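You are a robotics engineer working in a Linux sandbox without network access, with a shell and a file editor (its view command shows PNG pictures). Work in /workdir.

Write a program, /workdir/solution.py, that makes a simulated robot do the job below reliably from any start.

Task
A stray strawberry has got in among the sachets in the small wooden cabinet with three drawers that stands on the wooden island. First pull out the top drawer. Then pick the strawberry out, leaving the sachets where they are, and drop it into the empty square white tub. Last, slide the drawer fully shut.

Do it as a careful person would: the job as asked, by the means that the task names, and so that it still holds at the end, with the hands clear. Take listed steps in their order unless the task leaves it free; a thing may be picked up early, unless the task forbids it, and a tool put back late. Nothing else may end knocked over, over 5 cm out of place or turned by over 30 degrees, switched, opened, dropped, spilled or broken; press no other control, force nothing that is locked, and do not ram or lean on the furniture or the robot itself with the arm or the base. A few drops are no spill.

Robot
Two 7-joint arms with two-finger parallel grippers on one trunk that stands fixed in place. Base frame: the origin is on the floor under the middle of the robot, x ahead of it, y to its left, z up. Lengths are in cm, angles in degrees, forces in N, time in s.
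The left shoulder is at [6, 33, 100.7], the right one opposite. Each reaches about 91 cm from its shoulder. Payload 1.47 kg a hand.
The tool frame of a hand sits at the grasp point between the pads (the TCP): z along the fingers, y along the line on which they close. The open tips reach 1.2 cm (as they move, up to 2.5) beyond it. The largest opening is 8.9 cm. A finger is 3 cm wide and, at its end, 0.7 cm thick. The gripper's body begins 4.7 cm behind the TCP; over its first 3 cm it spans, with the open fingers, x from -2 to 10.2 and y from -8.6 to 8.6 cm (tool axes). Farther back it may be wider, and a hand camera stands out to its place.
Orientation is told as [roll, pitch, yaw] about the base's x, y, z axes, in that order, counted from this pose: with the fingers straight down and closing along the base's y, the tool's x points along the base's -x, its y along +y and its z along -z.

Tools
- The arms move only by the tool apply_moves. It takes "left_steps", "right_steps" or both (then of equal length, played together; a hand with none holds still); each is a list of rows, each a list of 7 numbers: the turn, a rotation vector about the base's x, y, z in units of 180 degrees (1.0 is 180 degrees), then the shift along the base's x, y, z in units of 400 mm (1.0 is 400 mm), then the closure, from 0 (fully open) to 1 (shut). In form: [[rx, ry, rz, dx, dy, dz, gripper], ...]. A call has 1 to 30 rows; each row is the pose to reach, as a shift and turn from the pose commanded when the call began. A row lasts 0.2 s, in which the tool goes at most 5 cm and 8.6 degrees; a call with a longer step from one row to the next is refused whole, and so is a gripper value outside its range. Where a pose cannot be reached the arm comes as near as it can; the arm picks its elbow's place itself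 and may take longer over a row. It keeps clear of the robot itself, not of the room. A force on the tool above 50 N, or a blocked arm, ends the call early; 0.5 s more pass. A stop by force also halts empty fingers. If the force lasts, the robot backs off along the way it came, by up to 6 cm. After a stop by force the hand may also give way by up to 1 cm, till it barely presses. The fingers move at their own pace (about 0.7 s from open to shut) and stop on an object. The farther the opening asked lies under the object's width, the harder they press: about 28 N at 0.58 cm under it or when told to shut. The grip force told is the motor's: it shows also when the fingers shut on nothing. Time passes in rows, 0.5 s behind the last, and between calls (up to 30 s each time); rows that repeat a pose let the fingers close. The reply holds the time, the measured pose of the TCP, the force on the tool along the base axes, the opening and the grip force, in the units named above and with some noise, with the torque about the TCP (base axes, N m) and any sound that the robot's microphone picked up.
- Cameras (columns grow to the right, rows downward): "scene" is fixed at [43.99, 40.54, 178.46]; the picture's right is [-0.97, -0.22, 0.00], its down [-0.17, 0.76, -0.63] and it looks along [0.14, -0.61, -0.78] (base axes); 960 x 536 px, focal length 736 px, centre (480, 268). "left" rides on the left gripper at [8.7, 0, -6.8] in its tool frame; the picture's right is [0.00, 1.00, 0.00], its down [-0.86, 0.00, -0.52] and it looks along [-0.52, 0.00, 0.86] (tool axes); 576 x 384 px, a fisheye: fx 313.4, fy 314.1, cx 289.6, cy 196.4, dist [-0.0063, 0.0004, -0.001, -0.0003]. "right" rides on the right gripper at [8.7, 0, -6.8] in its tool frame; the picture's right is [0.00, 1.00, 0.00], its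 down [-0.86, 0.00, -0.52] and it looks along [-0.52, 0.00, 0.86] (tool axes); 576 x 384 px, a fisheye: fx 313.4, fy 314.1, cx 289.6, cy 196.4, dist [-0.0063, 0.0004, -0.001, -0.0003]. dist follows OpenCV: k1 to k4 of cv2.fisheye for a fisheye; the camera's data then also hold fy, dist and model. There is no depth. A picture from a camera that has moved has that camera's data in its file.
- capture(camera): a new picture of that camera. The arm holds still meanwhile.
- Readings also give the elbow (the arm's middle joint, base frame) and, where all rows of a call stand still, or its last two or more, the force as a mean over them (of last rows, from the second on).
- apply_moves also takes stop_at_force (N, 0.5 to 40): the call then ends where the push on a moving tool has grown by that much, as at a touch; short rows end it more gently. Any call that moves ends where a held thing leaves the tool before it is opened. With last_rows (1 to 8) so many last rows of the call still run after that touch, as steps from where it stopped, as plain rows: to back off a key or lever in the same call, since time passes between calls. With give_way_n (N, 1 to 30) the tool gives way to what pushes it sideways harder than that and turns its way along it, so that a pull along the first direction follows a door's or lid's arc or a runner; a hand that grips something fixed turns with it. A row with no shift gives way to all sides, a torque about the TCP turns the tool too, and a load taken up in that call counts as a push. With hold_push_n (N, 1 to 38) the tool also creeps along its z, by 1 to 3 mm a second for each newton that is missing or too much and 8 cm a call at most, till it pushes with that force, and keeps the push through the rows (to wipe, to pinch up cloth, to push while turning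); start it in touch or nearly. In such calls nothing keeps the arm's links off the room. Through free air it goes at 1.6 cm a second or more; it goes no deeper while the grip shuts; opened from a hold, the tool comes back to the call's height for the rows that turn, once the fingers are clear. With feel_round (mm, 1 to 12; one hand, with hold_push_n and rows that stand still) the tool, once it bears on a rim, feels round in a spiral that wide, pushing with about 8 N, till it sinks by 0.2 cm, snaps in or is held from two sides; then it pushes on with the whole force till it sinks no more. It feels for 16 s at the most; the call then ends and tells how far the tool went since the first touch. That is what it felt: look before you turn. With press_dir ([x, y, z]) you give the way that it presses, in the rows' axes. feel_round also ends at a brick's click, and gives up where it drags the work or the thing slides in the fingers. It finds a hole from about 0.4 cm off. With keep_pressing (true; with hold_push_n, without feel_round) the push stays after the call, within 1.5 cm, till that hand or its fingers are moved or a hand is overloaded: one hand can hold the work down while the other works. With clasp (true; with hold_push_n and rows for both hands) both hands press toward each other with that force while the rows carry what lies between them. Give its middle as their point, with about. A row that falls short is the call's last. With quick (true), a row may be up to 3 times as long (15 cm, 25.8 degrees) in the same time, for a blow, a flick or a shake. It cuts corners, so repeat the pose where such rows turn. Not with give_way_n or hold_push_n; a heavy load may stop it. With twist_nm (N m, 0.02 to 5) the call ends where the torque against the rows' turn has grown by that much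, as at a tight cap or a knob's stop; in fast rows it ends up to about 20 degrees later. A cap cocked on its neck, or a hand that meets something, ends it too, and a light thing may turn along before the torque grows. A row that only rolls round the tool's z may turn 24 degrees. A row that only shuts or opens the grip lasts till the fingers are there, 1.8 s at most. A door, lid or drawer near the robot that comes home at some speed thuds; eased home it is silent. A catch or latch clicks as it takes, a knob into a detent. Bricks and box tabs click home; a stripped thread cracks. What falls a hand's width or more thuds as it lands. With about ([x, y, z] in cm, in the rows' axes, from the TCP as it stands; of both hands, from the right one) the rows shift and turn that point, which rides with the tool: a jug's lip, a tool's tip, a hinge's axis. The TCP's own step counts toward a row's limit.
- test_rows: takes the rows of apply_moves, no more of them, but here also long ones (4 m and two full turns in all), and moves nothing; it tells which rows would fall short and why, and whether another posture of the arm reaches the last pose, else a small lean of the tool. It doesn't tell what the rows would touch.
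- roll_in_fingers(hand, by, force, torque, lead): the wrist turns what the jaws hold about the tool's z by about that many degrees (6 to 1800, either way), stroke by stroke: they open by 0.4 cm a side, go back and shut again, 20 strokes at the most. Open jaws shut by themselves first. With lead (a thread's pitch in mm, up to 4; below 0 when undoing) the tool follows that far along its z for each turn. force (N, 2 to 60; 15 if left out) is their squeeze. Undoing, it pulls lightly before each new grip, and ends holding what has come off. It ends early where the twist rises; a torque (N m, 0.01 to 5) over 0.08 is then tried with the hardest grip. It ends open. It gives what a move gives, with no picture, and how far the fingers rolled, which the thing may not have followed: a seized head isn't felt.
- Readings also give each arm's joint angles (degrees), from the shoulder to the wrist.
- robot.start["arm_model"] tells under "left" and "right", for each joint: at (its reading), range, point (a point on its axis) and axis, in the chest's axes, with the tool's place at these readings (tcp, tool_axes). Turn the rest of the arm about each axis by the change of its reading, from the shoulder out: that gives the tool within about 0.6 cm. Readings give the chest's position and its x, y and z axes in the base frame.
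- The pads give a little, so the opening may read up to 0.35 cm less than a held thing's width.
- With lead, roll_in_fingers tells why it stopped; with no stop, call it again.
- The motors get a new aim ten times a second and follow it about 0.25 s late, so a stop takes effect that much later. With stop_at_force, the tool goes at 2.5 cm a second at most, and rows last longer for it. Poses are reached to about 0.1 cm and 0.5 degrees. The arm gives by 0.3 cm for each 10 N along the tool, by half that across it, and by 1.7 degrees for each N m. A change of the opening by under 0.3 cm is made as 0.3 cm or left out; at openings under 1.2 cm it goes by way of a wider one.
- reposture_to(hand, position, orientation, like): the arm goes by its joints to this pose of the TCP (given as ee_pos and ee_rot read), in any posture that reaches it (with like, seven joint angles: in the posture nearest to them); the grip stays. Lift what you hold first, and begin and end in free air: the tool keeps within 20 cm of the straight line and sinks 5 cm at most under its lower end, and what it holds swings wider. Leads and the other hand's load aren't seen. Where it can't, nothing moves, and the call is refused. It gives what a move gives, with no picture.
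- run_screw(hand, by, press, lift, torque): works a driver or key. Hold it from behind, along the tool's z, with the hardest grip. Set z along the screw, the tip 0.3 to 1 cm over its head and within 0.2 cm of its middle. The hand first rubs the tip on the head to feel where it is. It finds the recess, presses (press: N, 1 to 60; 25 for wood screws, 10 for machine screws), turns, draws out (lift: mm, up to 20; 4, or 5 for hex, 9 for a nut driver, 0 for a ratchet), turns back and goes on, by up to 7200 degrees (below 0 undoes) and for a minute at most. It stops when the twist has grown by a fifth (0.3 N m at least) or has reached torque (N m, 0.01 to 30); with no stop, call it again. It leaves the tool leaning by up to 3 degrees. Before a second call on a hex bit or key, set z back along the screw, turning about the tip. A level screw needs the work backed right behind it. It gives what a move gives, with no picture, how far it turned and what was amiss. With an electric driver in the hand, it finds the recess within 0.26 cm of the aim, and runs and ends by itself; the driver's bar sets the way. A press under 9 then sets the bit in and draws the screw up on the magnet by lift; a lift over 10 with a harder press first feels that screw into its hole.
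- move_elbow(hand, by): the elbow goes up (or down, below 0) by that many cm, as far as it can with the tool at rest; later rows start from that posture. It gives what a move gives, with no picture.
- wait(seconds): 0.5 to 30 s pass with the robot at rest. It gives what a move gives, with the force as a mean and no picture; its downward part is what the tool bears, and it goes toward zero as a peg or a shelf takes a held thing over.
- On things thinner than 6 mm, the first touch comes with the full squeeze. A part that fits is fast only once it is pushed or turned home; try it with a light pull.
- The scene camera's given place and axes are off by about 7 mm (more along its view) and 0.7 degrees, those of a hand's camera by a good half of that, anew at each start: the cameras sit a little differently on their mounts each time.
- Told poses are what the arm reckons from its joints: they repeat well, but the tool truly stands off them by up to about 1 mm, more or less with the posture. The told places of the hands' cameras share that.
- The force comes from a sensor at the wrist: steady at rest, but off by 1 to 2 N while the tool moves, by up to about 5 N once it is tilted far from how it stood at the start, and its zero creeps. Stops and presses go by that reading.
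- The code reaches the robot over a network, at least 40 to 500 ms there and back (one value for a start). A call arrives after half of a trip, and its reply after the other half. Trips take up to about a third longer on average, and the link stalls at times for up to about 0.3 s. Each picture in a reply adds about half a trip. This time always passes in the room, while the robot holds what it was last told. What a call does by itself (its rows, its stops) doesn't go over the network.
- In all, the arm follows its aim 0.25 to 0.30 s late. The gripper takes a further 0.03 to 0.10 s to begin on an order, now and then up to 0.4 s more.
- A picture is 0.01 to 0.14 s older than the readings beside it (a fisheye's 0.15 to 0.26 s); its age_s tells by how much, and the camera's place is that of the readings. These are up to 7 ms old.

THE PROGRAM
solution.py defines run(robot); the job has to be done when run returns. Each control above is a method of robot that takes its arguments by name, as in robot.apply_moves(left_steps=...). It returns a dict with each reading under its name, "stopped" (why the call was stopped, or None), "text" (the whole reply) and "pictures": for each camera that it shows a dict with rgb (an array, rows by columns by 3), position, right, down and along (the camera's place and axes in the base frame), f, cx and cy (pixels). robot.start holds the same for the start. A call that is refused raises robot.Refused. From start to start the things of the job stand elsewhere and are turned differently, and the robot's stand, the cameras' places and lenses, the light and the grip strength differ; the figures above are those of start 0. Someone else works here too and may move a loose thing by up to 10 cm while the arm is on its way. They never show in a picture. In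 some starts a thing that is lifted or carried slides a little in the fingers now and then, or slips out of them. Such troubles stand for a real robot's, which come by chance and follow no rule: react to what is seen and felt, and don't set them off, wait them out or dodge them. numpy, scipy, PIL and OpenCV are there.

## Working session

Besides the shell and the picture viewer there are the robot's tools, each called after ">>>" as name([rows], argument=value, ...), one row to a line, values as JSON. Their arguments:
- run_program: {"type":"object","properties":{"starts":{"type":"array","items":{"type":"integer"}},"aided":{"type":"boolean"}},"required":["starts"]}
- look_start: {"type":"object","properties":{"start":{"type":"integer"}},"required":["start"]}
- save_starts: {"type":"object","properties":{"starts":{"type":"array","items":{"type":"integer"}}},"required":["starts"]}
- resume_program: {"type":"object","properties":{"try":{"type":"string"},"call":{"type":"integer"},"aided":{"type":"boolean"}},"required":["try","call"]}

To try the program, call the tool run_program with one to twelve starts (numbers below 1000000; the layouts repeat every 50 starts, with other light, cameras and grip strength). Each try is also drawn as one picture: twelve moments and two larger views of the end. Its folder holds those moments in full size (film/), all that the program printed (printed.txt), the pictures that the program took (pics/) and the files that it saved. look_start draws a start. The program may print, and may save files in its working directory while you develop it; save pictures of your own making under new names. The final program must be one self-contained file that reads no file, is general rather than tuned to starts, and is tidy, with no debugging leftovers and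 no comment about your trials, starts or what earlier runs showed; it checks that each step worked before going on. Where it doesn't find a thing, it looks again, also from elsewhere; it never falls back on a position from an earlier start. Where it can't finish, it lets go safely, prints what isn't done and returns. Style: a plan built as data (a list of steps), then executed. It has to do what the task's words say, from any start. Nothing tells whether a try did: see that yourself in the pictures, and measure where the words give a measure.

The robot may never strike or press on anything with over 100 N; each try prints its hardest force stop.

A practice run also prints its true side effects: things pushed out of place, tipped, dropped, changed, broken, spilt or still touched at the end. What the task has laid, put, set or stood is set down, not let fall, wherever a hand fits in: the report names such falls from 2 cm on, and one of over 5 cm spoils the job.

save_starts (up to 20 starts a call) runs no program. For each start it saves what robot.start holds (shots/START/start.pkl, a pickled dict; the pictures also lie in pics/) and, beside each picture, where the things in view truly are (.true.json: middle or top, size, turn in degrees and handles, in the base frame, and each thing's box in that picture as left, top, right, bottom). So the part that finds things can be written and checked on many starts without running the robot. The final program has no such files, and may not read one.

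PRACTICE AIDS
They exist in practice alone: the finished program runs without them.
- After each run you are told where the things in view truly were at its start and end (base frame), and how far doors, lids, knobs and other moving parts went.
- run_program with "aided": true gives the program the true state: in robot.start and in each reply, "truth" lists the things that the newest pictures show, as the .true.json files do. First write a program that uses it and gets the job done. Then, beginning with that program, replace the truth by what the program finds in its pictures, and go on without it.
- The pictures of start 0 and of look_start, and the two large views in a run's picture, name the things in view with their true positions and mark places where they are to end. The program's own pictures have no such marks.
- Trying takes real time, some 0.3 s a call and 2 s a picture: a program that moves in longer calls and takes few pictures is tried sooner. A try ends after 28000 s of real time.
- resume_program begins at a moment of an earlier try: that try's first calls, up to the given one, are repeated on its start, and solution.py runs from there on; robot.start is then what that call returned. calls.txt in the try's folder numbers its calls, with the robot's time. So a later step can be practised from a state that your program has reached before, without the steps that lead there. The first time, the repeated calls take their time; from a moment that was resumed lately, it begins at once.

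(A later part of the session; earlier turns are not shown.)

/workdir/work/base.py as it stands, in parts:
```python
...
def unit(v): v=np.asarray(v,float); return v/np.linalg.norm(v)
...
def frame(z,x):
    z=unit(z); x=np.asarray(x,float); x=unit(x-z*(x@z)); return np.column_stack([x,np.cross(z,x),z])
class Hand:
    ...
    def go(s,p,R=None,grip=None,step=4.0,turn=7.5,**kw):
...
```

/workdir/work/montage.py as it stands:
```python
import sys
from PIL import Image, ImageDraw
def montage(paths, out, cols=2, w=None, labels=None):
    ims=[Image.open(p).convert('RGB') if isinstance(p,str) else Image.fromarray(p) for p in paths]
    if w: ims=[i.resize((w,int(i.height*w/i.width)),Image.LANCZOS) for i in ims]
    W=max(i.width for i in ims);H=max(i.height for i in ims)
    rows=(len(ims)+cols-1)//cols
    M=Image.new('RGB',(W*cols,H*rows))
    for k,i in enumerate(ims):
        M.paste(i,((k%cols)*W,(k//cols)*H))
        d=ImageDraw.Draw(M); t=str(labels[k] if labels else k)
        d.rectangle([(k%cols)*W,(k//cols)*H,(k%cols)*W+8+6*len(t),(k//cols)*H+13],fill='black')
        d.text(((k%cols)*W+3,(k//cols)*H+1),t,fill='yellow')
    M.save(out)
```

View /workdir/runs/003_start0/film.png

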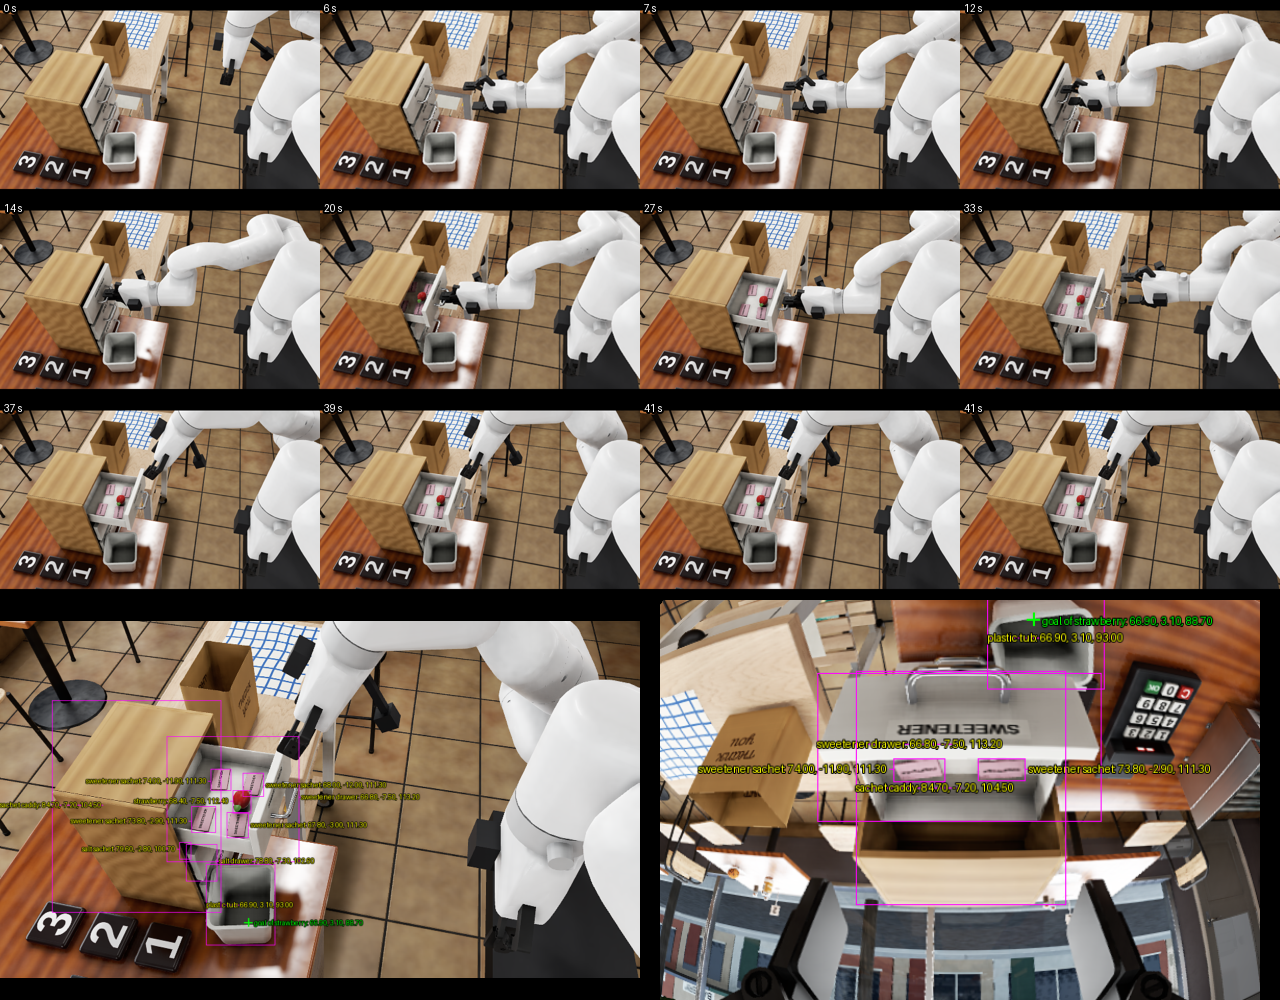

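```bash
cd /workdir/work; python3 -c "
from montage import montage
P='../runs/003_start0/pics/'
n=['002','006','009','011','014','025','031','033','039']
montage([P+k+'_right.png' for k in n],'z.png',cols=3,labels=n)
from PIL import Image
a=Image.open(P+'034_scene.png').crop((160,0,640,480)).resize((960,960),Image.BICUBIC)
b=Image.open(P+'026_scene.png').crop((330,20,810,500)).resize((960,960),Image.BICUBIC)
M=Image.new('RGB',(1920,960));M.paste(a,(0,0));M.paste(b,(960,0));M.save('z2.png')
import pickle
s=pickle.load(open('../runs/003_start0/shots.pkl','rb'))
print(s[-1].keys())
for t in s[-1]['truth']: print(t)
"
```

```text
dict_keys(['stopped', 'text', 'taken', 'truth', 'pictures'])
{'name': 'sweetener drawer', 'centre': [66.8, -7.5, 113.2], 'handles': [[59.3, -7.7, 114.1]], 'moves': 'slides', 'axis': [-1.0, -0.02, 0.0], 'now': 12.0, 'shut_open': [0.0, 12.0]}
{'name': 'strawberry', 'centre': [68.4, -7.5, 112.4], 'size': [3.3, 2.8, 2.7], 'yaw': -89.0, 'tilt': 0, 'foot_top_z': [111.1, 113.8]}
{'name': 'plastic tub', 'centre': [66.9, 3.1, 93.0], 'size': [11.0, 12.0, 10.0], 'yaw': 15.0, 'tilt': 0, 'foot_top_z': [88.0, 98.0]}
{'name': 'sweetener sachet', 'centre': [67.8, -3.0, 111.3], 'size': [5.0, 3.0, 0.4], 'yaw': -80.0, 'tilt': 0, 'foot_top_z': [111.1, 111.5]}
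{'name': 'sweetener sachet', 'centre': [68.0, -12.0, 111.3], 'size': [5.0, 3.0, 0.4], 'yaw': -84.0, 'tilt': 0, 'foot_top_z': [111.1, 111.5]}
{'name': 'sweetener sachet', 'centre': [73.8, -2.9, 111.3], 'size': [5.0, 3.0, 0.4], 'yaw': -83.0, 'tilt': 0, 'foot_top_z': [111.1, 111.5]}
{'name': 'sweetener sachet', 'centre': [74.0, -11.9, 111.3], 'size': [5.0, 3.0, 0.4], 'yaw': -78.0, 'tilt': 0, 'foot_top_z': [111.1, 111.5]}
{'name': 'salt drawer', 'centre': [78.8, -7.3, 102.6], 'handles': [[71.3, -7.5, 103.5]], 'moves': 'slides', 'axis': [-1.0, -0.02, 0.0], 'now': 0.0, 'shut_open': [0.0, 12.0]}
{'name': 'salt sachet', 'centre': [79.6, -2.8, 100.7], 'size': [5.0, 3.0, 0.4], 'yaw': -100.0, 'tilt': 0, 'foot_top_z': [100.5, 100.9]}
{'name': 'sachet caddy', 'centre': [84.7, -7.2, 104.5], 'size': [22.0, 18.0, 33.0], 'yaw': -89.0, 'tilt': 0, 'foot_top_z': [88.0, 121.0]}
```

View /workdir/work/z.png

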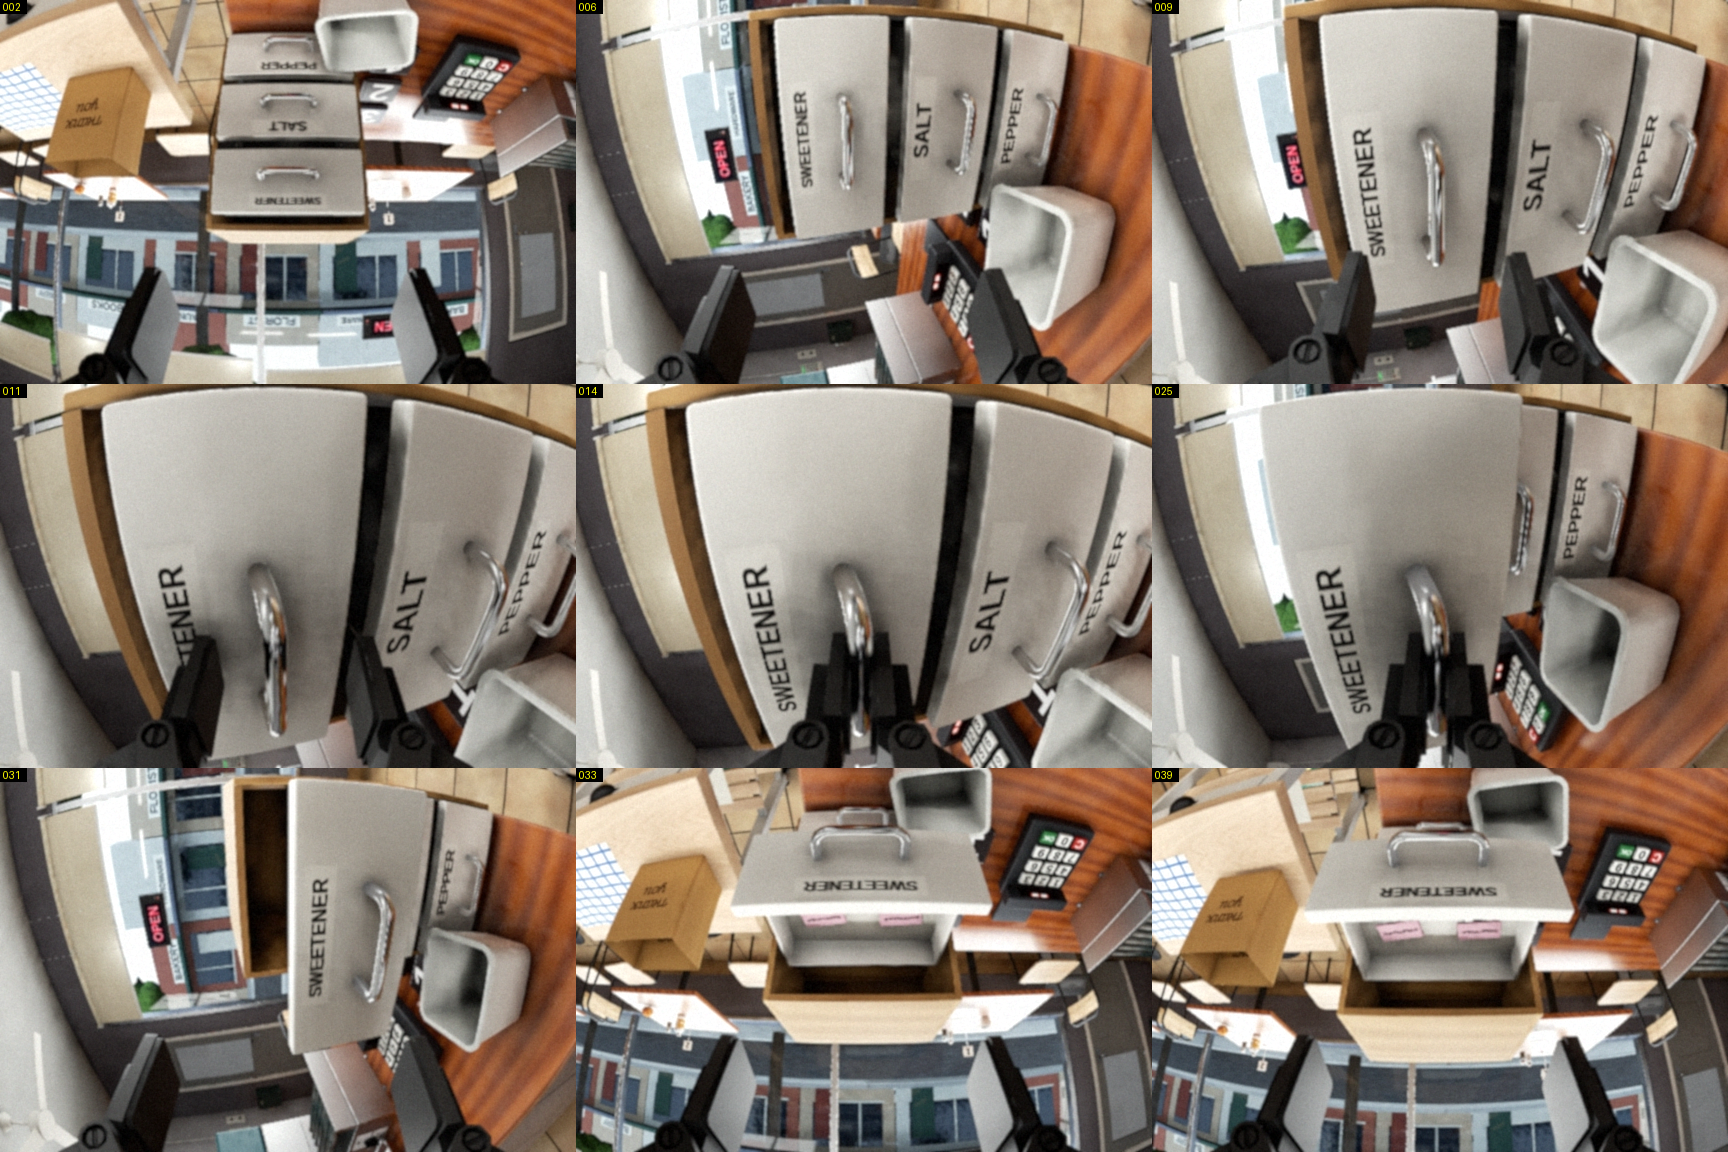

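View /workdir/work/z2.png

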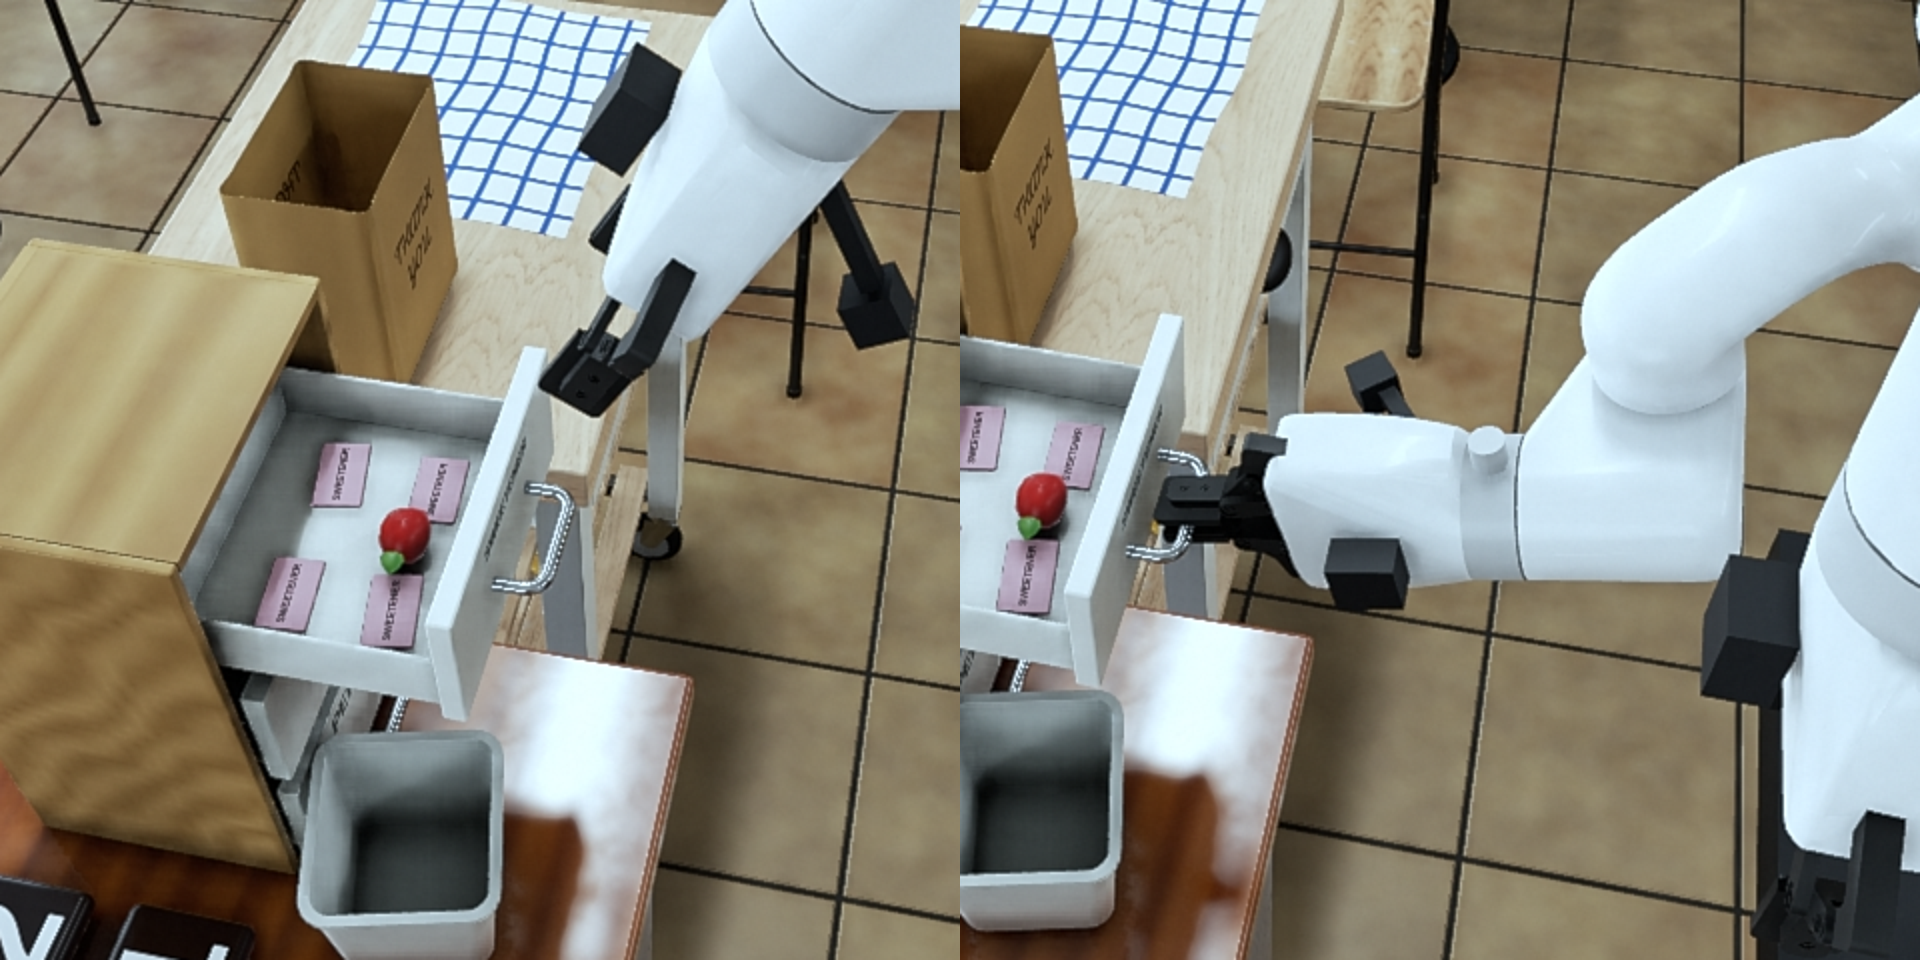

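```bash
cd /workdir/work; cat > cam.py <<'E'
import numpy as np, cv2, json
from PIL import Image
from scipy.spatial.transform import Rotation as Rot
def load(path):
    c=json.load(open(path+'.json')); c['rgb']=np.array(Image.open(path+'.png').convert('RGB')); return c
class Cam:
    def __init__(s,c,err=np.zeros(6)):
        s.c=c; A=np.column_stack([c['right'],c['down'],c['along']]); U,_,V=np.linalg.svd(A); A=U@V
        s.pos=np.array(c['position'])+A@err[:3]; s.A=A@Rot.from_rotvec(err[3:],degrees=True).as_matrix()
        s.f=np.array([c['f'],c.get('fy',c['f'])]); s.cc=np.array([c['cx'],c['cy']]); s.k=c.get('dist') if c.get('model')=='fisheye' else None
    def proj(s,P):
        q=(np.asarray(P,float)-s.pos)@s.A
        if s.k is None: return q[...,:2]/q[...,2:]*s.f+s.cc
        r=np.hypot(q[...,0],q[...,1])+1e-9; t=np.arctan2(r,q[...,2]); k=s.k
        td=t*(1+k[0]*t**2+k[1]*t**4+k[2]*t**6+k[3]*t**8)
        return q[...,:2]*(td/r)[...,None]*s.f+s.cc
    def ray(s,uv):
        m=(np.asarray(uv,float)-s.cc)/s.f
        if s.k is None: d=np.concatenate([m,np.ones(m.shape[:-1]+(1,))],-1)
        else:
            td=np.linalg.norm(m,axis=-1)+1e-9; t=td.copy(); k=s.k
            for _ in range(6): t=td/(1+k[0]*t**2+k[1]*t**4+k[2]*t**6+k[3]*t**8)
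            d=np.concatenate([m*(np.sin(t)/td)[...,None],np.cos(t)[...,None]],-1)
        d=d@s.A.T; return d/np.linalg.norm(d,axis=-1,keepdims=True)
def box_edges(lo,hi):
    E=[]
    for a in range(3):
        b,c=(a+1)%3,(a+2)%3
        for x in (lo[b],hi[b]):
            for y in (lo[c],hi[c]):
                p=np.zeros(3);q=np.zeros(3);p[a]=lo[a];q[a]=hi[a];p[b]=q[b]=x;p[c]=q[c]=y;E.append((p,q))
    return E
def draw(img,cam,edges,col,S=2,off=(0,0)):
    for p,q in edges:
        uv=cam.proj(np.linspace(p,q,25))
        cv2.polylines(img,[np.round(((uv-off+0.5)*S-0.5)*16).astype(np.int32)],False,col,1,cv2.LINE_AA,4)
E
cat > ov.py <<'E'
from cam import *
P='../runs/003_start0/pics/'
def model(o,yaw,open_):
    R=Rot.from_euler('z',yaw,degrees=True).as_matrix(); T=lambda E:[(R@p+o,R@q+o) for p,q in E]
    E=box_edges([4.4,-11,88],[22.4,11,121])
    F=[]
    for k,z in enumerate([114.1,103.5,92.9]):
        d=open_ if k==0 else 0
        F+=box_edges([3.0-d,-10.4,z-4.7],[4.2-d,10.4,z+4.7])
        F+=[(np.array([-d,-4,z]),np.array([-d,4,z]))]
    return T(E),T(F)
out=[]
for n,o,op in [('002_right',[72.3,-7.4,0],0),('006_right',[72.3,-7.4,0],0),('011_right',[72.3,-7.4,0],0),('039_right',[71.3,-7.5,0],12)]:
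    c=load(P+n); cam=Cam(c); img=cv2.resize(c['rgb'],None,fx=1.6,fy=1.6,interpolation=cv2.INTER_CUBIC)
    E,F=model(np.array(o),0.8,op); draw(img,cam,E,(0,255,0),1.6); draw(img,cam,F,(255,0,255),1.6); out.append(img)
Image.fromarray(np.vstack([np.hstack(out[:2]),np.hstack(out[2:])])).save('z.png')
E
python3 ov.py
```

```text
(no output)
```

View /workdir/work/z.png

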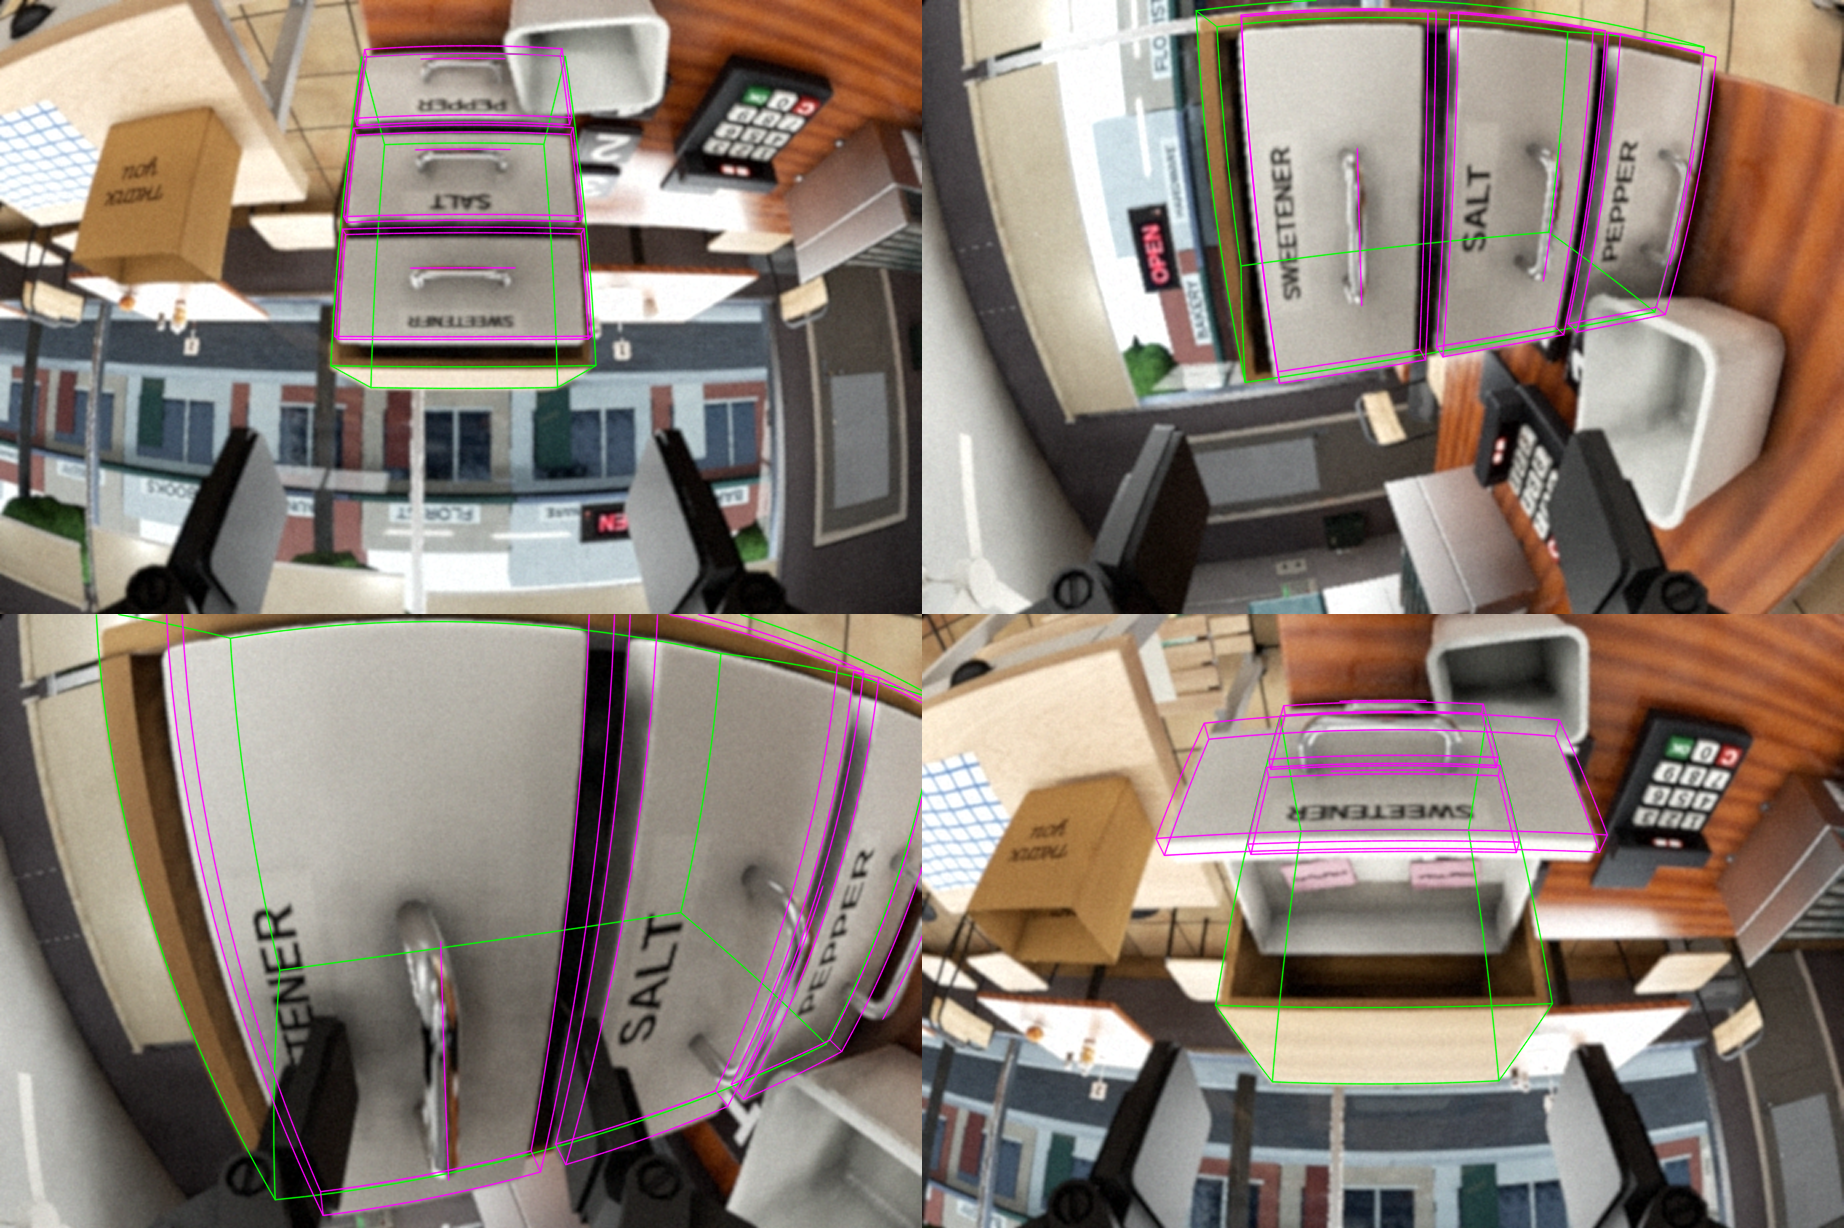

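```bash
cd /workdir/work; cat > kin.py <<'E'
import numpy as np
from scipy.spatial.transform import Rotation as Rot
def rod(a,t):
    K=np.array([[0,-a[2],a[1]],[a[2],0,-a[0]],[-a[1],a[0],0]]); return np.eye(3)+np.sin(t)*K+(1-np.cos(t))*K@K
class Arm:
    def __init__(s,start,side):
        m=start['arm_model'][side]; C=np.array(start['chest axes']).T; c=np.array(start['chest position'])
        s.at=np.array(m['at']); s.lim=np.array(m['range']); s.pt=np.array(m['point'])@C.T+c
        s.ax=np.array(m['axis'])@C.T; s.ax/=np.linalg.norm(s.ax,axis=1)[:,None]
        s.tcp=C@m['tcp']+c; s.R=C@np.array(m['tool_axes']).T
    def fk(s,q):
        R=np.eye(3); t=np.zeros(3); P=[];A=[]
        for i in range(7):
            P.append(R@s.pt[i]+t); A.append(R@s.ax[i])
            Ri=rod(s.ax[i],np.radians(q[i]-s.at[i])); t=t+R@(s.pt[i]-Ri@s.pt[i]); R=R@Ri
        return R@s.tcp+t,R@s.R,np.array(P),np.array(A)
    def ik(s,p,R,q,it=60):
        q=np.array(q,float)
        for _ in range(it):
            p1,R1,P,A=s.fk(q)
            e=np.r_[p-p1,20*Rot.from_matrix(R@R1.T).as_rotvec()]
            if np.linalg.norm(e)<0.02: break
            J=np.vstack([np.cross(A,p1-P).T,20*A.T])
            dq=np.degrees(J.T@np.linalg.solve(J@J.T+0.5*np.eye(6),e)); dq*=min(1,10/np.abs(dq).max())
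            q=np.clip(q+dq,s.lim[:,0]+1,s.lim[:,1]-1)
        return q,np.linalg.norm(e)
E
cat > ovg.py <<'E'
from cam import *
import sys
R0=np.diag([-1.,1.,-1.])
def rot_of(rpy): return Rot.from_euler('xyz',rpy,degrees=True).as_matrix()@R0
def grip(p,R,w):
    y=2.6+w/2; ext=np.sqrt(5.5**2-(y-3.5)**2)-4.2; tip=1.2+ext
    E=box_edges([-1.5,w/2,tip-3.7],[1.5,w/2+.7,tip])+box_edges([-1.5,-w/2-.7,tip-3.7],[1.5,-w/2,tip])
    B=box_edges([-2,-5,-7.7],[2,5,-4.7])+box_edges([-3.75,-3.75,-15],[3.75,3.75,-13])
    C=box_edges([7.2,-1.5,-8.3],[10.2,1.5,-5.3])+box_edges([-7,-2,-12],[-3,2,-8])
    T=lambda E:[(R@a+p,R@b+p) for a,b in E]
    return T(E),T(B),T(C)
P='../runs/003_start0/pics/'
out=[]
for n,p,r,w,crop in [('034_scene',[56.3,-7.5,132.06],[0.4,-30.2,0.5],8.88,(400,0)),('026_scene',[57.8,-7.72,113.77],[-75,0.1,90.7],0.9,(400,110)),('000_scene',[35.72,-16.08,125.2],[0,0,0],8.88,(600,0))]:
    c=load(P+n); cam=Cam(c); im=c['rgb'][crop[1]:crop[1]+250,crop[0]:crop[0]+250]; img=cv2.resize(im,None,fx=2.6,fy=2.6,interpolation=cv2.INTER_CUBIC)
    for E,col in zip(grip(np.array(p),rot_of(r),w),[(255,0,0),(0,200,0),(255,0,255)]): draw(img,cam,E,col,2.6,crop)
    out.append(img)
Image.fromarray(np.hstack(out)).save('z.png')
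E
python3 ovg.py; python3 -c "
import pickle,numpy as np
from kin import *
st=pickle.load(open('../shots/0/start.pkl','rb'))
a=Arm(st,'right')
for q in ([52.3, 14.6, -34.0, 98.1, -99.4, 15.9, -157.3],[39.0, 30.6, -24.2, 21.6, 3.8, 105.4, -158.2]):
    p,R,P,A=a.fk(q); print(p, np.linalg.norm(P[5]-P[0]), R.T@(P[5]-p))
"
```

```text
[ 71.59653911  -7.54024075 114.39806484] 51.511615159144604 [  7.0135197   -2.93066766 -24.677495  ]
[ 57.62141237  -7.57656416 131.71383615] 64.87697364297823 [  7.05875051  -2.82016554 -24.677495  ]
```

View /workdir/work/z.png

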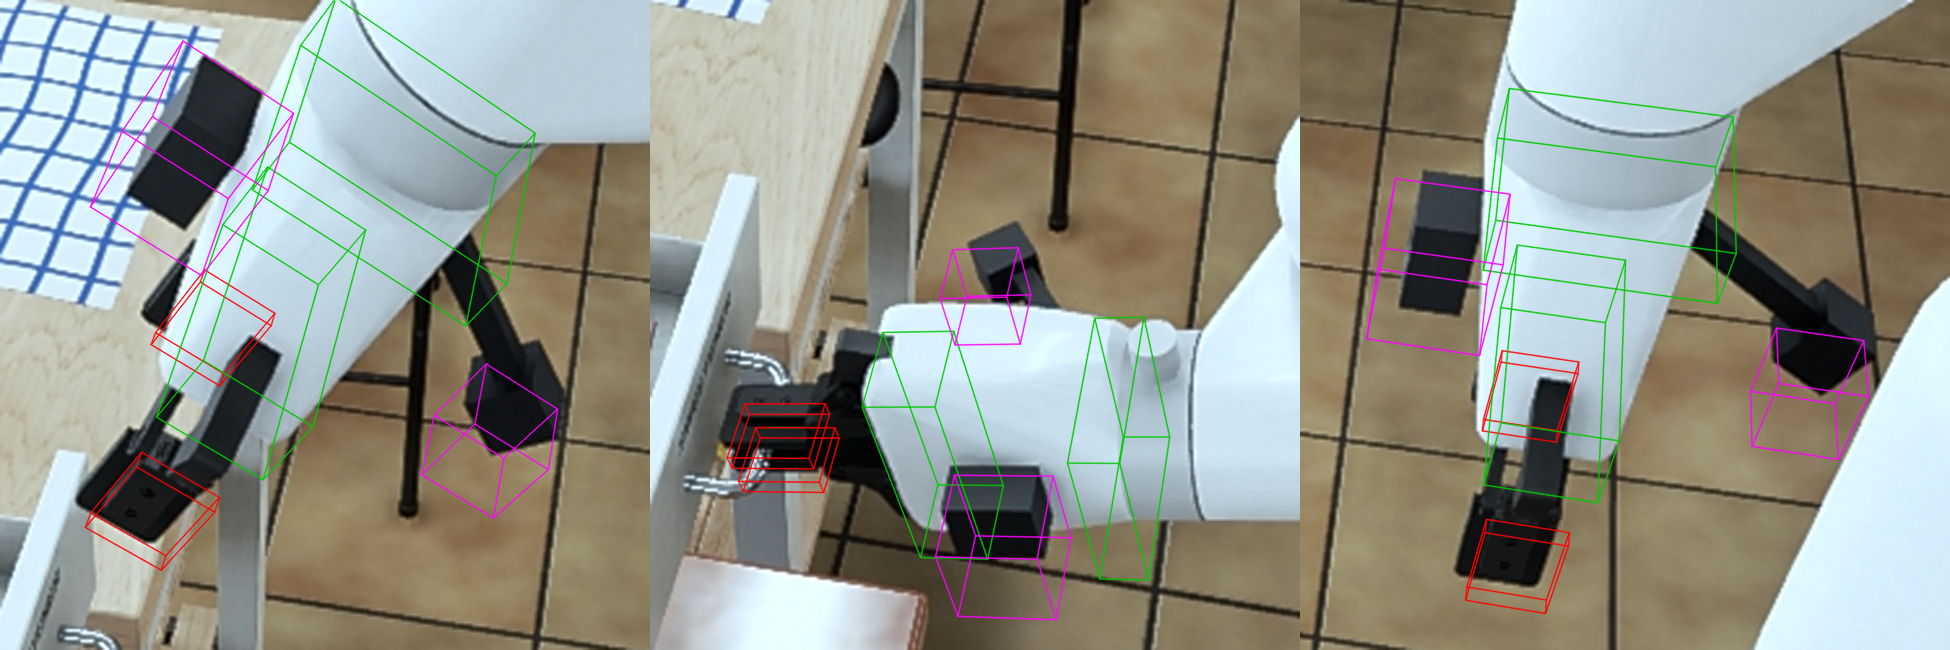

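```bash
cd /workdir; python3 - <<'E'
import re
s=open('work/base.py').read()
s+='''
    def roll(s,deg):
        n=int(np.ceil(abs(deg)/20)); z=s.R[:,2]
        s.last=s.r.apply_moves(**{s.side+'_steps':[[*map(float,z*deg*k/n/180),0,0,0,s.grip] for k in range(1,n+1)]})
        print('roll',s.last[s.side+'_ee_rot'],s.last[s.side+'_joint angles'],s.last['stopped'])
'''
open('work/base.py','w').write(s)
E
cat > work/e2.py <<'E'
def run(robot):
    T={t['name']:t for t in robot.start['truth']}
    d=T['sweetener drawer']; h=np.array(d['handles'][0]); ax=unit(d['axis']); up=np.array([0,0,1.]); lat=np.cross(up,-ax)
    H=Hand(robot,'right'); L=Hand(robot,'left'); shots=[]
    def shot(c='right',hand=None):
        hand=hand or H
        r=robot.capture(camera=c); shots.append(dict(cam=c,pic=r['pictures'][c],truth=r['truth'],p=hand.p,R=hand.R,w=hand.last[hand.side+'_grip_width'])); return r
    sc=robot.start['pictures']['scene']; p0,Rl=L.p,L.R
    p=sc['position']+45*sc['along']-8*sc['right']
    L.go(p,frame(-sc['right'],sc['down'])); shot('scene',L)
    L.go(p,None,0.5); shot('scene',L)
    L.roll(-90); shot('scene',L)
    L.go(p,None,0.0); shot('scene',L)
    L.go(p,None,1.0); shot('scene',L)
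    L.go(p,None,0.0)
    L.go(p0+[-5,20,0],Rl)
    def tilt(a,side=0): 
        a=np.radians(a); b=np.radians(side); return (-ax*np.sin(a)-up*np.cos(a))*np.cos(b)+lat*np.sin(b)
    H.go(h+ax*22+up*8,frame(tilt(60),ax)); shot()
    H.roll(90); shot()
    H.roll(90); shot()
    H.go(h+ax*12+up*6,frame(tilt(80),up)); shot()
    H.go(h+ax*8+up*14+lat*-8,frame(tilt(70,20),up)); shot()
    R=frame(tilt(80),lat)
    H.go(h+ax*12+up*2,R); shot()
    H.go(h+ax*6+up*1,R,grip=0.5); shot()
    H.go(h+ax*0.8,R,step=1.5,stop_at_force=4); shot()
    r=H.go(H.p,R,grip=1.0)
    H.go(H.p+ax*10,R,step=0.8,stop_at_force=15)
    for k in range(4):
        r=H.go(H.p+ax*.5,R,step=0.25,stop_at_force=2); 
        if r['stopped']: break
    shot(); shot('scene')
    H.go(H.p,R,grip=0.5)
    H.go(H.p+ax*4+up*1,R)
    h2=h+ax*12
    H.go(h2+ax*6+up*10,frame(tilt(70),lat),grip=0); shot()
    H.go(h2+ax*4+up*12,frame(tilt(70),up)); shot()
    H.go(h2-ax*2+up*12,frame(tilt(50),up)); shot()
    H.go(h2-ax*4+up*10,frame(tilt(35,10),up)); shot(); shot('scene')
    H.go(h2-ax*5+up*12-lat*8,frame(tilt(40,30),up)); shot()
    H.go(h2-ax*6+up*8,frame(tilt(25,10),-ax),grip=0.45); shot(); shot('scene')
    pickle.dump(shots,open('shots.pkl','wb'))
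E
cat work/base.py work/e2.py > solution.py
```

```text
(no output)
```

>>> run_program(starts=[0], aided=true)

```text
start 0: the program ran to its end; ended at 67 s after 52 calls; force stops 0; side effects: none; picture: runs/004_start0/film.png
truly, at the start (base frame, cm): sweetener drawer middle [79.8, -7.3, 113.2], slid to 0.0 (shut 0.0, open 12.0); strawberry middle [81.2, -7.3, 112.4], turned -89.0 degrees; plastic tub middle [67.1, 3.1, 93.0], turned 15.0 degrees
truly, at the end (base frame, cm): sweetener drawer middle [67.8, -7.5, 113.2], slid to 11.97 (shut 0.0, open 12.0); strawberry middle [69.2, -7.5, 112.4], turned -89.0 degrees; plastic tub middle [67.1, 3.1, 93.0], turned 15.0 degrees; sweetener sachet middle [68.7, -3.0, 111.3], turned -80.0 degrees; sweetener sachet middle [68.8, -12.0, 111.3], turned -84.0 degrees; sweetener sachet middle [74.7, -2.9, 111.3], turned -83.0 degrees; sweetener sachet middle [74.8, -11.9, 111.3], turned -78.0 degrees; salt drawer middle [79.8, -7.3, 102.6], slid to 0.0 (shut 0.0, open 12.0); salt sachet middle [80.6, -2.8, 100.7], turned -100.0 degrees; sachet caddy middle [85.7, -7.2, 104.5], turned -89.0 degrees; pepper drawer middle [79.8, -7.3, 92.0], slid to 0.0 (shut 0.0, open 12.0); pepper sachet middle [80.6, -2.8, 90.1], turned -93.0 degrees; pager middle [80.4, 12.2, 88.9], turned -89.0 degrees
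truly, parts that move: sweetener drawer slides from 0 (shut) to 120 (open) mm: 0 at the start, 0 to 119.7 on the way, 119.7 at the end; salt drawer slides from 0 (shut) to 120 (open) mm: 0 at the start, 0 to 0 on the way, 0 at the end; pepper drawer slides from 0 (shut) to 120 (open) mm: 0 at the start, 0 to 0 on the way, 0 at the end; call key slides from 0 (shut) to 3 (open) mm: -0 at the start, -0 to -0 on the way, -0 at the end; 9 key slides from 0 (shut) to 3 (open) mm: -0 at the start, -0 to -0 on the way, -0 at the end; 6 key slides from 0 (shut) to 3 (open) mm: -0 at the start, -0 to -0 on the way, -0 at the end; 0 key slides from 0 (shut) to 3 (open) mm: -0 at the start, -0 to -0 on the way, -0 at the end; 3 key slides from 0 (shut) to 3 (open) mm: -0 at the start, -0 to -0 on the way, -0 at the end
-13.6, 110.3, -112.9, 27.9, 31.5] [-0.6, -0.3, -0.3] 4.49 []
go [ 71.5  -7.4 114.1] [ 80.   0. -89.] -> [71.52, -7.41, 114.14] [80.0, -0.3, -89.6] None [37.2, 12.8, -14.6, 99.6, -113.7, 23.6, 32.9] [-0.5, 0.1, -0.3] 4.49 []
go [ 71.5  -7.4 114.1] [ 80.   0. -89.] -> [71.51, -7.41, 114.22] [80.3, -0.1, -89.1] None [37.0, 12.8, -14.6, 99.5, -114.9, 23.2, 34.0] [-0.4, -0.4, 1.8] 0.76 []
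go [ 61.5  -7.5 114.2] [ 80.   0. -89.] -> [61.57, -7.57, 114.22] [80.0, -0.1, -89.4] None [41.1, -4.6, -10.3, 120.1, -113.5, 32.9, 32.2] [2.5, 0.5, 2.7] 0.76 []
go [ 61.1  -7.6 114.2] [ 80.   0. -89.] -> [61.12, -7.58, 114.22] [79.9, -0.1, -89.4] None [41.2, -5.4, -10.0, 121.0, -113.2, 33.3, 31.9] [1.9, 0.1, 2.8] 0.76 []
go [ 60.6  -7.6 114.2] [ 80.   0. -89.] -> [60.6, -7.57, 114.23] [80.3, 0.0, -89.3] None [41.4, -6.3, -9.7, 122.1, -113.8, 34.0, 32.7] [2.3, -0.6, 2.9] 0.76 []
go [ 60.1  -7.6 114.2] [ 80.   0. -89.] -> [60.12, -7.6, 114.23] [79.8, 0.0, -89.5] None [41.5, -7.1, -9.4, 122.8, -112.5, 34.3, 31.5] [2.1, -0.7, 2.8] 0.76 []
go [ 59.6  -7.6 114.2] [ 80.   0. -89.] -> [59.56, -7.58, 114.24] [79.9, 0.0, -89.6] None [41.7, -8.0, -9.0, 123.8, -112.1, 34.9, 31.2] [2.2, -0.3, 2.9] 0.76 []
go [ 59.6  -7.6 114.2] [ 80.   0. -89.] -> [59.49, -7.46, 114.14] [80.2, 0.4, -89.5] None [41.7, -7.9, -8.9, 123.9, -112.8, 35.2, 32.4] [-0.5, 0.0, -0.1] 4.39 []
go [ 55.5  -7.5 115.1] [ 80.   0. -89.] -> [55.48, -7.59, 115.14] [79.9, -0.2, -89.4] None [42.6, -15.2, -6.2, 130.0, -108.1, 38.0, 27.6] [-0.6, -0.4, -0.6] 4.39 []
go [ 54.3  -7.6 124.1] [ 70.   0. -89.] -> [54.29, -7.52, 124.12] [70.0, 0.3, -89.1] None [45.0, -19.4, -7.6, 119.8, -73.2, 37.1, -8.9] [-0.6, -0.2, -0.5] 8.88 []
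go [ 56.3  -7.6 126.1] [   0.   70. -179.] -> [56.32, -7.66, 126.08] [-0.3, 69.7, -179.9] None [40.2, -16.0, -5.2, 114.4, -68.2, 35.9, 75.9] [-0.5, -0.4, -0.4] 8.88 []
go [ 62.3  -7.5 126.1] [   0.   50. -179.] -> [62.32, -7.37, 126.15] [0.1, 49.7, -179.2] None [43.2, 0.0, -12.3, 89.9, -30.7, 48.9, 41.9] [-0.7, -0.1, 0.5] 8.88 []
go [ 64.3  -7.5 124.1] [   0.   36. -162.] -> [64.3, -7.58, 124.11] [-0.2, 36.8, -162.2] None [37.1, 8.1, -13.9, 77.7, -1.8, 57.8, 6.6] [-0.4, 0.2, -0.2] 8.88 []
go [ 65.4 -15.5 126.1] [   0.   48. -137.] -> [65.35, -15.48, 126.07] [0.3, 48.2, -137.4] None [26.1, 1.5, -17.1, 87.2, 31.4, 52.6, -43.8] [-0.2, 0.0, 0.7] 8.88 []
go [ 66.3  -7.5 122.1] [-12.  24. 176.] -> [66.29, -7.41, 122.12] [-12.3, 24.0, 175.2] None [33.5, 22.3, -16.5, 56.0, 8.2, 75.6, 21.7] [-0.2, 0.0, 0.1] 4.88 []
```

```bash
cd /workdir/work; head -12 ../runs/004_start0/printed.txt | cut -c1-200; python3 -c "
from montage import montage
import pickle
s=pickle.load(open('../runs/004_start0/shots.pkl','rb'))
k=[i for i,x in enumerate(s) if x['cam']=='right']
montage([s[i]['pic']['rgb'] for i in k],'z.png',cols=4,w=470,labels=k)
print([i for i,x in enumerate(s) if x['cam']=='scene'])
"
```

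```text
go [ 58.1  14.8 143.4] [ 90. -39. -77.] -> [58.09, 14.79, 143.42] [89.7, -38.9, -76.7] None [33.4, -13.9, -1.1, 97.0, -83.1, 45.8, -151.1] [-1.4, -0.7, -0.4] 8.88 []
go [ 58.1  14.8 143.4] [ 90. -39. -77.] -> [58.2, 14.94, 143.38] [90.3, -39.0, -77.2] None [33.2, -14.1, -1.2, 97.4, -83.9, 45.4, -150.3] [-1.0, -0.8, -0.6] 4.49 []
roll [-90.5, -50.9, 103.2] [29.9, -14.2, 1.3, 97.6, -83.3, 44.3, -60.1] None
go [ 58.1  14.8 143.4] [-90. -51. 103.] -> [58.1, 14.77, 143.38] [-90.5, -51.0, 103.1] None [29.9, -14.2, 1.4, 97.5, -83.2, 44.4, -60.2] [-1.0, -0.4, -0.6] 8.88 []
go [ 58.1  14.8 143.4] [-90. -51. 103.] -> [58.1, 14.89, 143.48] [-90.5, -51.0, 103.1] None [29.9, -14.2, 1.3, 97.5, -83.1, 44.3, -60.4] [-0.9, -0.6, -0.7] 0.0 []
go [ 58.1  14.8 143.4] [-90. -51. 103.] -> [58.14, 14.77, 143.37] [-90.5, -51.0, 103.1] None [29.9, -14.2, 1.4, 97.5, -83.3, 44.4, -60.2] [-0.9, -0.8, -0.7] 8.88 []
go [ 24.8  31.7 128.4] [0. 0. 0.] -> [24.75, 31.71, 128.37] [0.0, -0.2, -0.4] None [57.1, -41.4, -17.6, 91.0, -14.9, 127.9, -146.1] [-0.1, -0.1, 0.0] 8.88 []
go [ 50.3  -7.6 122.1] [  0. -60.   1.] -> [50.27, -7.58, 122.07] [0.1, -59.9, 0.6] None [58.0, -24.2, -13.6, 121.6, -61.8, 48.0, -107.8] [-0.3, -0.1, 0.1] 8.88 []
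roll [59.9, 0.3, -89.6] [47.9, -23.5, -6.1, 121.9, -57.9, 44.8, -19.4] None
roll [0.0, 60.1, -179.3] [37.3, -23.5, 2.0, 122.5, -53.5, 41.4, 67.8] None
go [ 60.3  -7.5 120.1] [   0.   80. -179.] -> [60.33, -7.52, 120.04] [-0.1, 79.8, -179.2] None [24.1, -9.1, 5.7, 117.6, -101.7, 28.9, 109.9] [-0.4, -0.4, 0.0] 8.88 []
go [ 64.4 -15.5 128.1] [   0.   71. -158.] -> [64.34, -15.62, 128.07] [0.2, 71.4, -158.4] None [68.3, -15.4, -49.7, 114.4, -25.7, 4.8, 13.9] [-0.4, -0.4, -0.4] 8.88 []
[0, 1, 2, 3, 4, 14, 19, 22]
```

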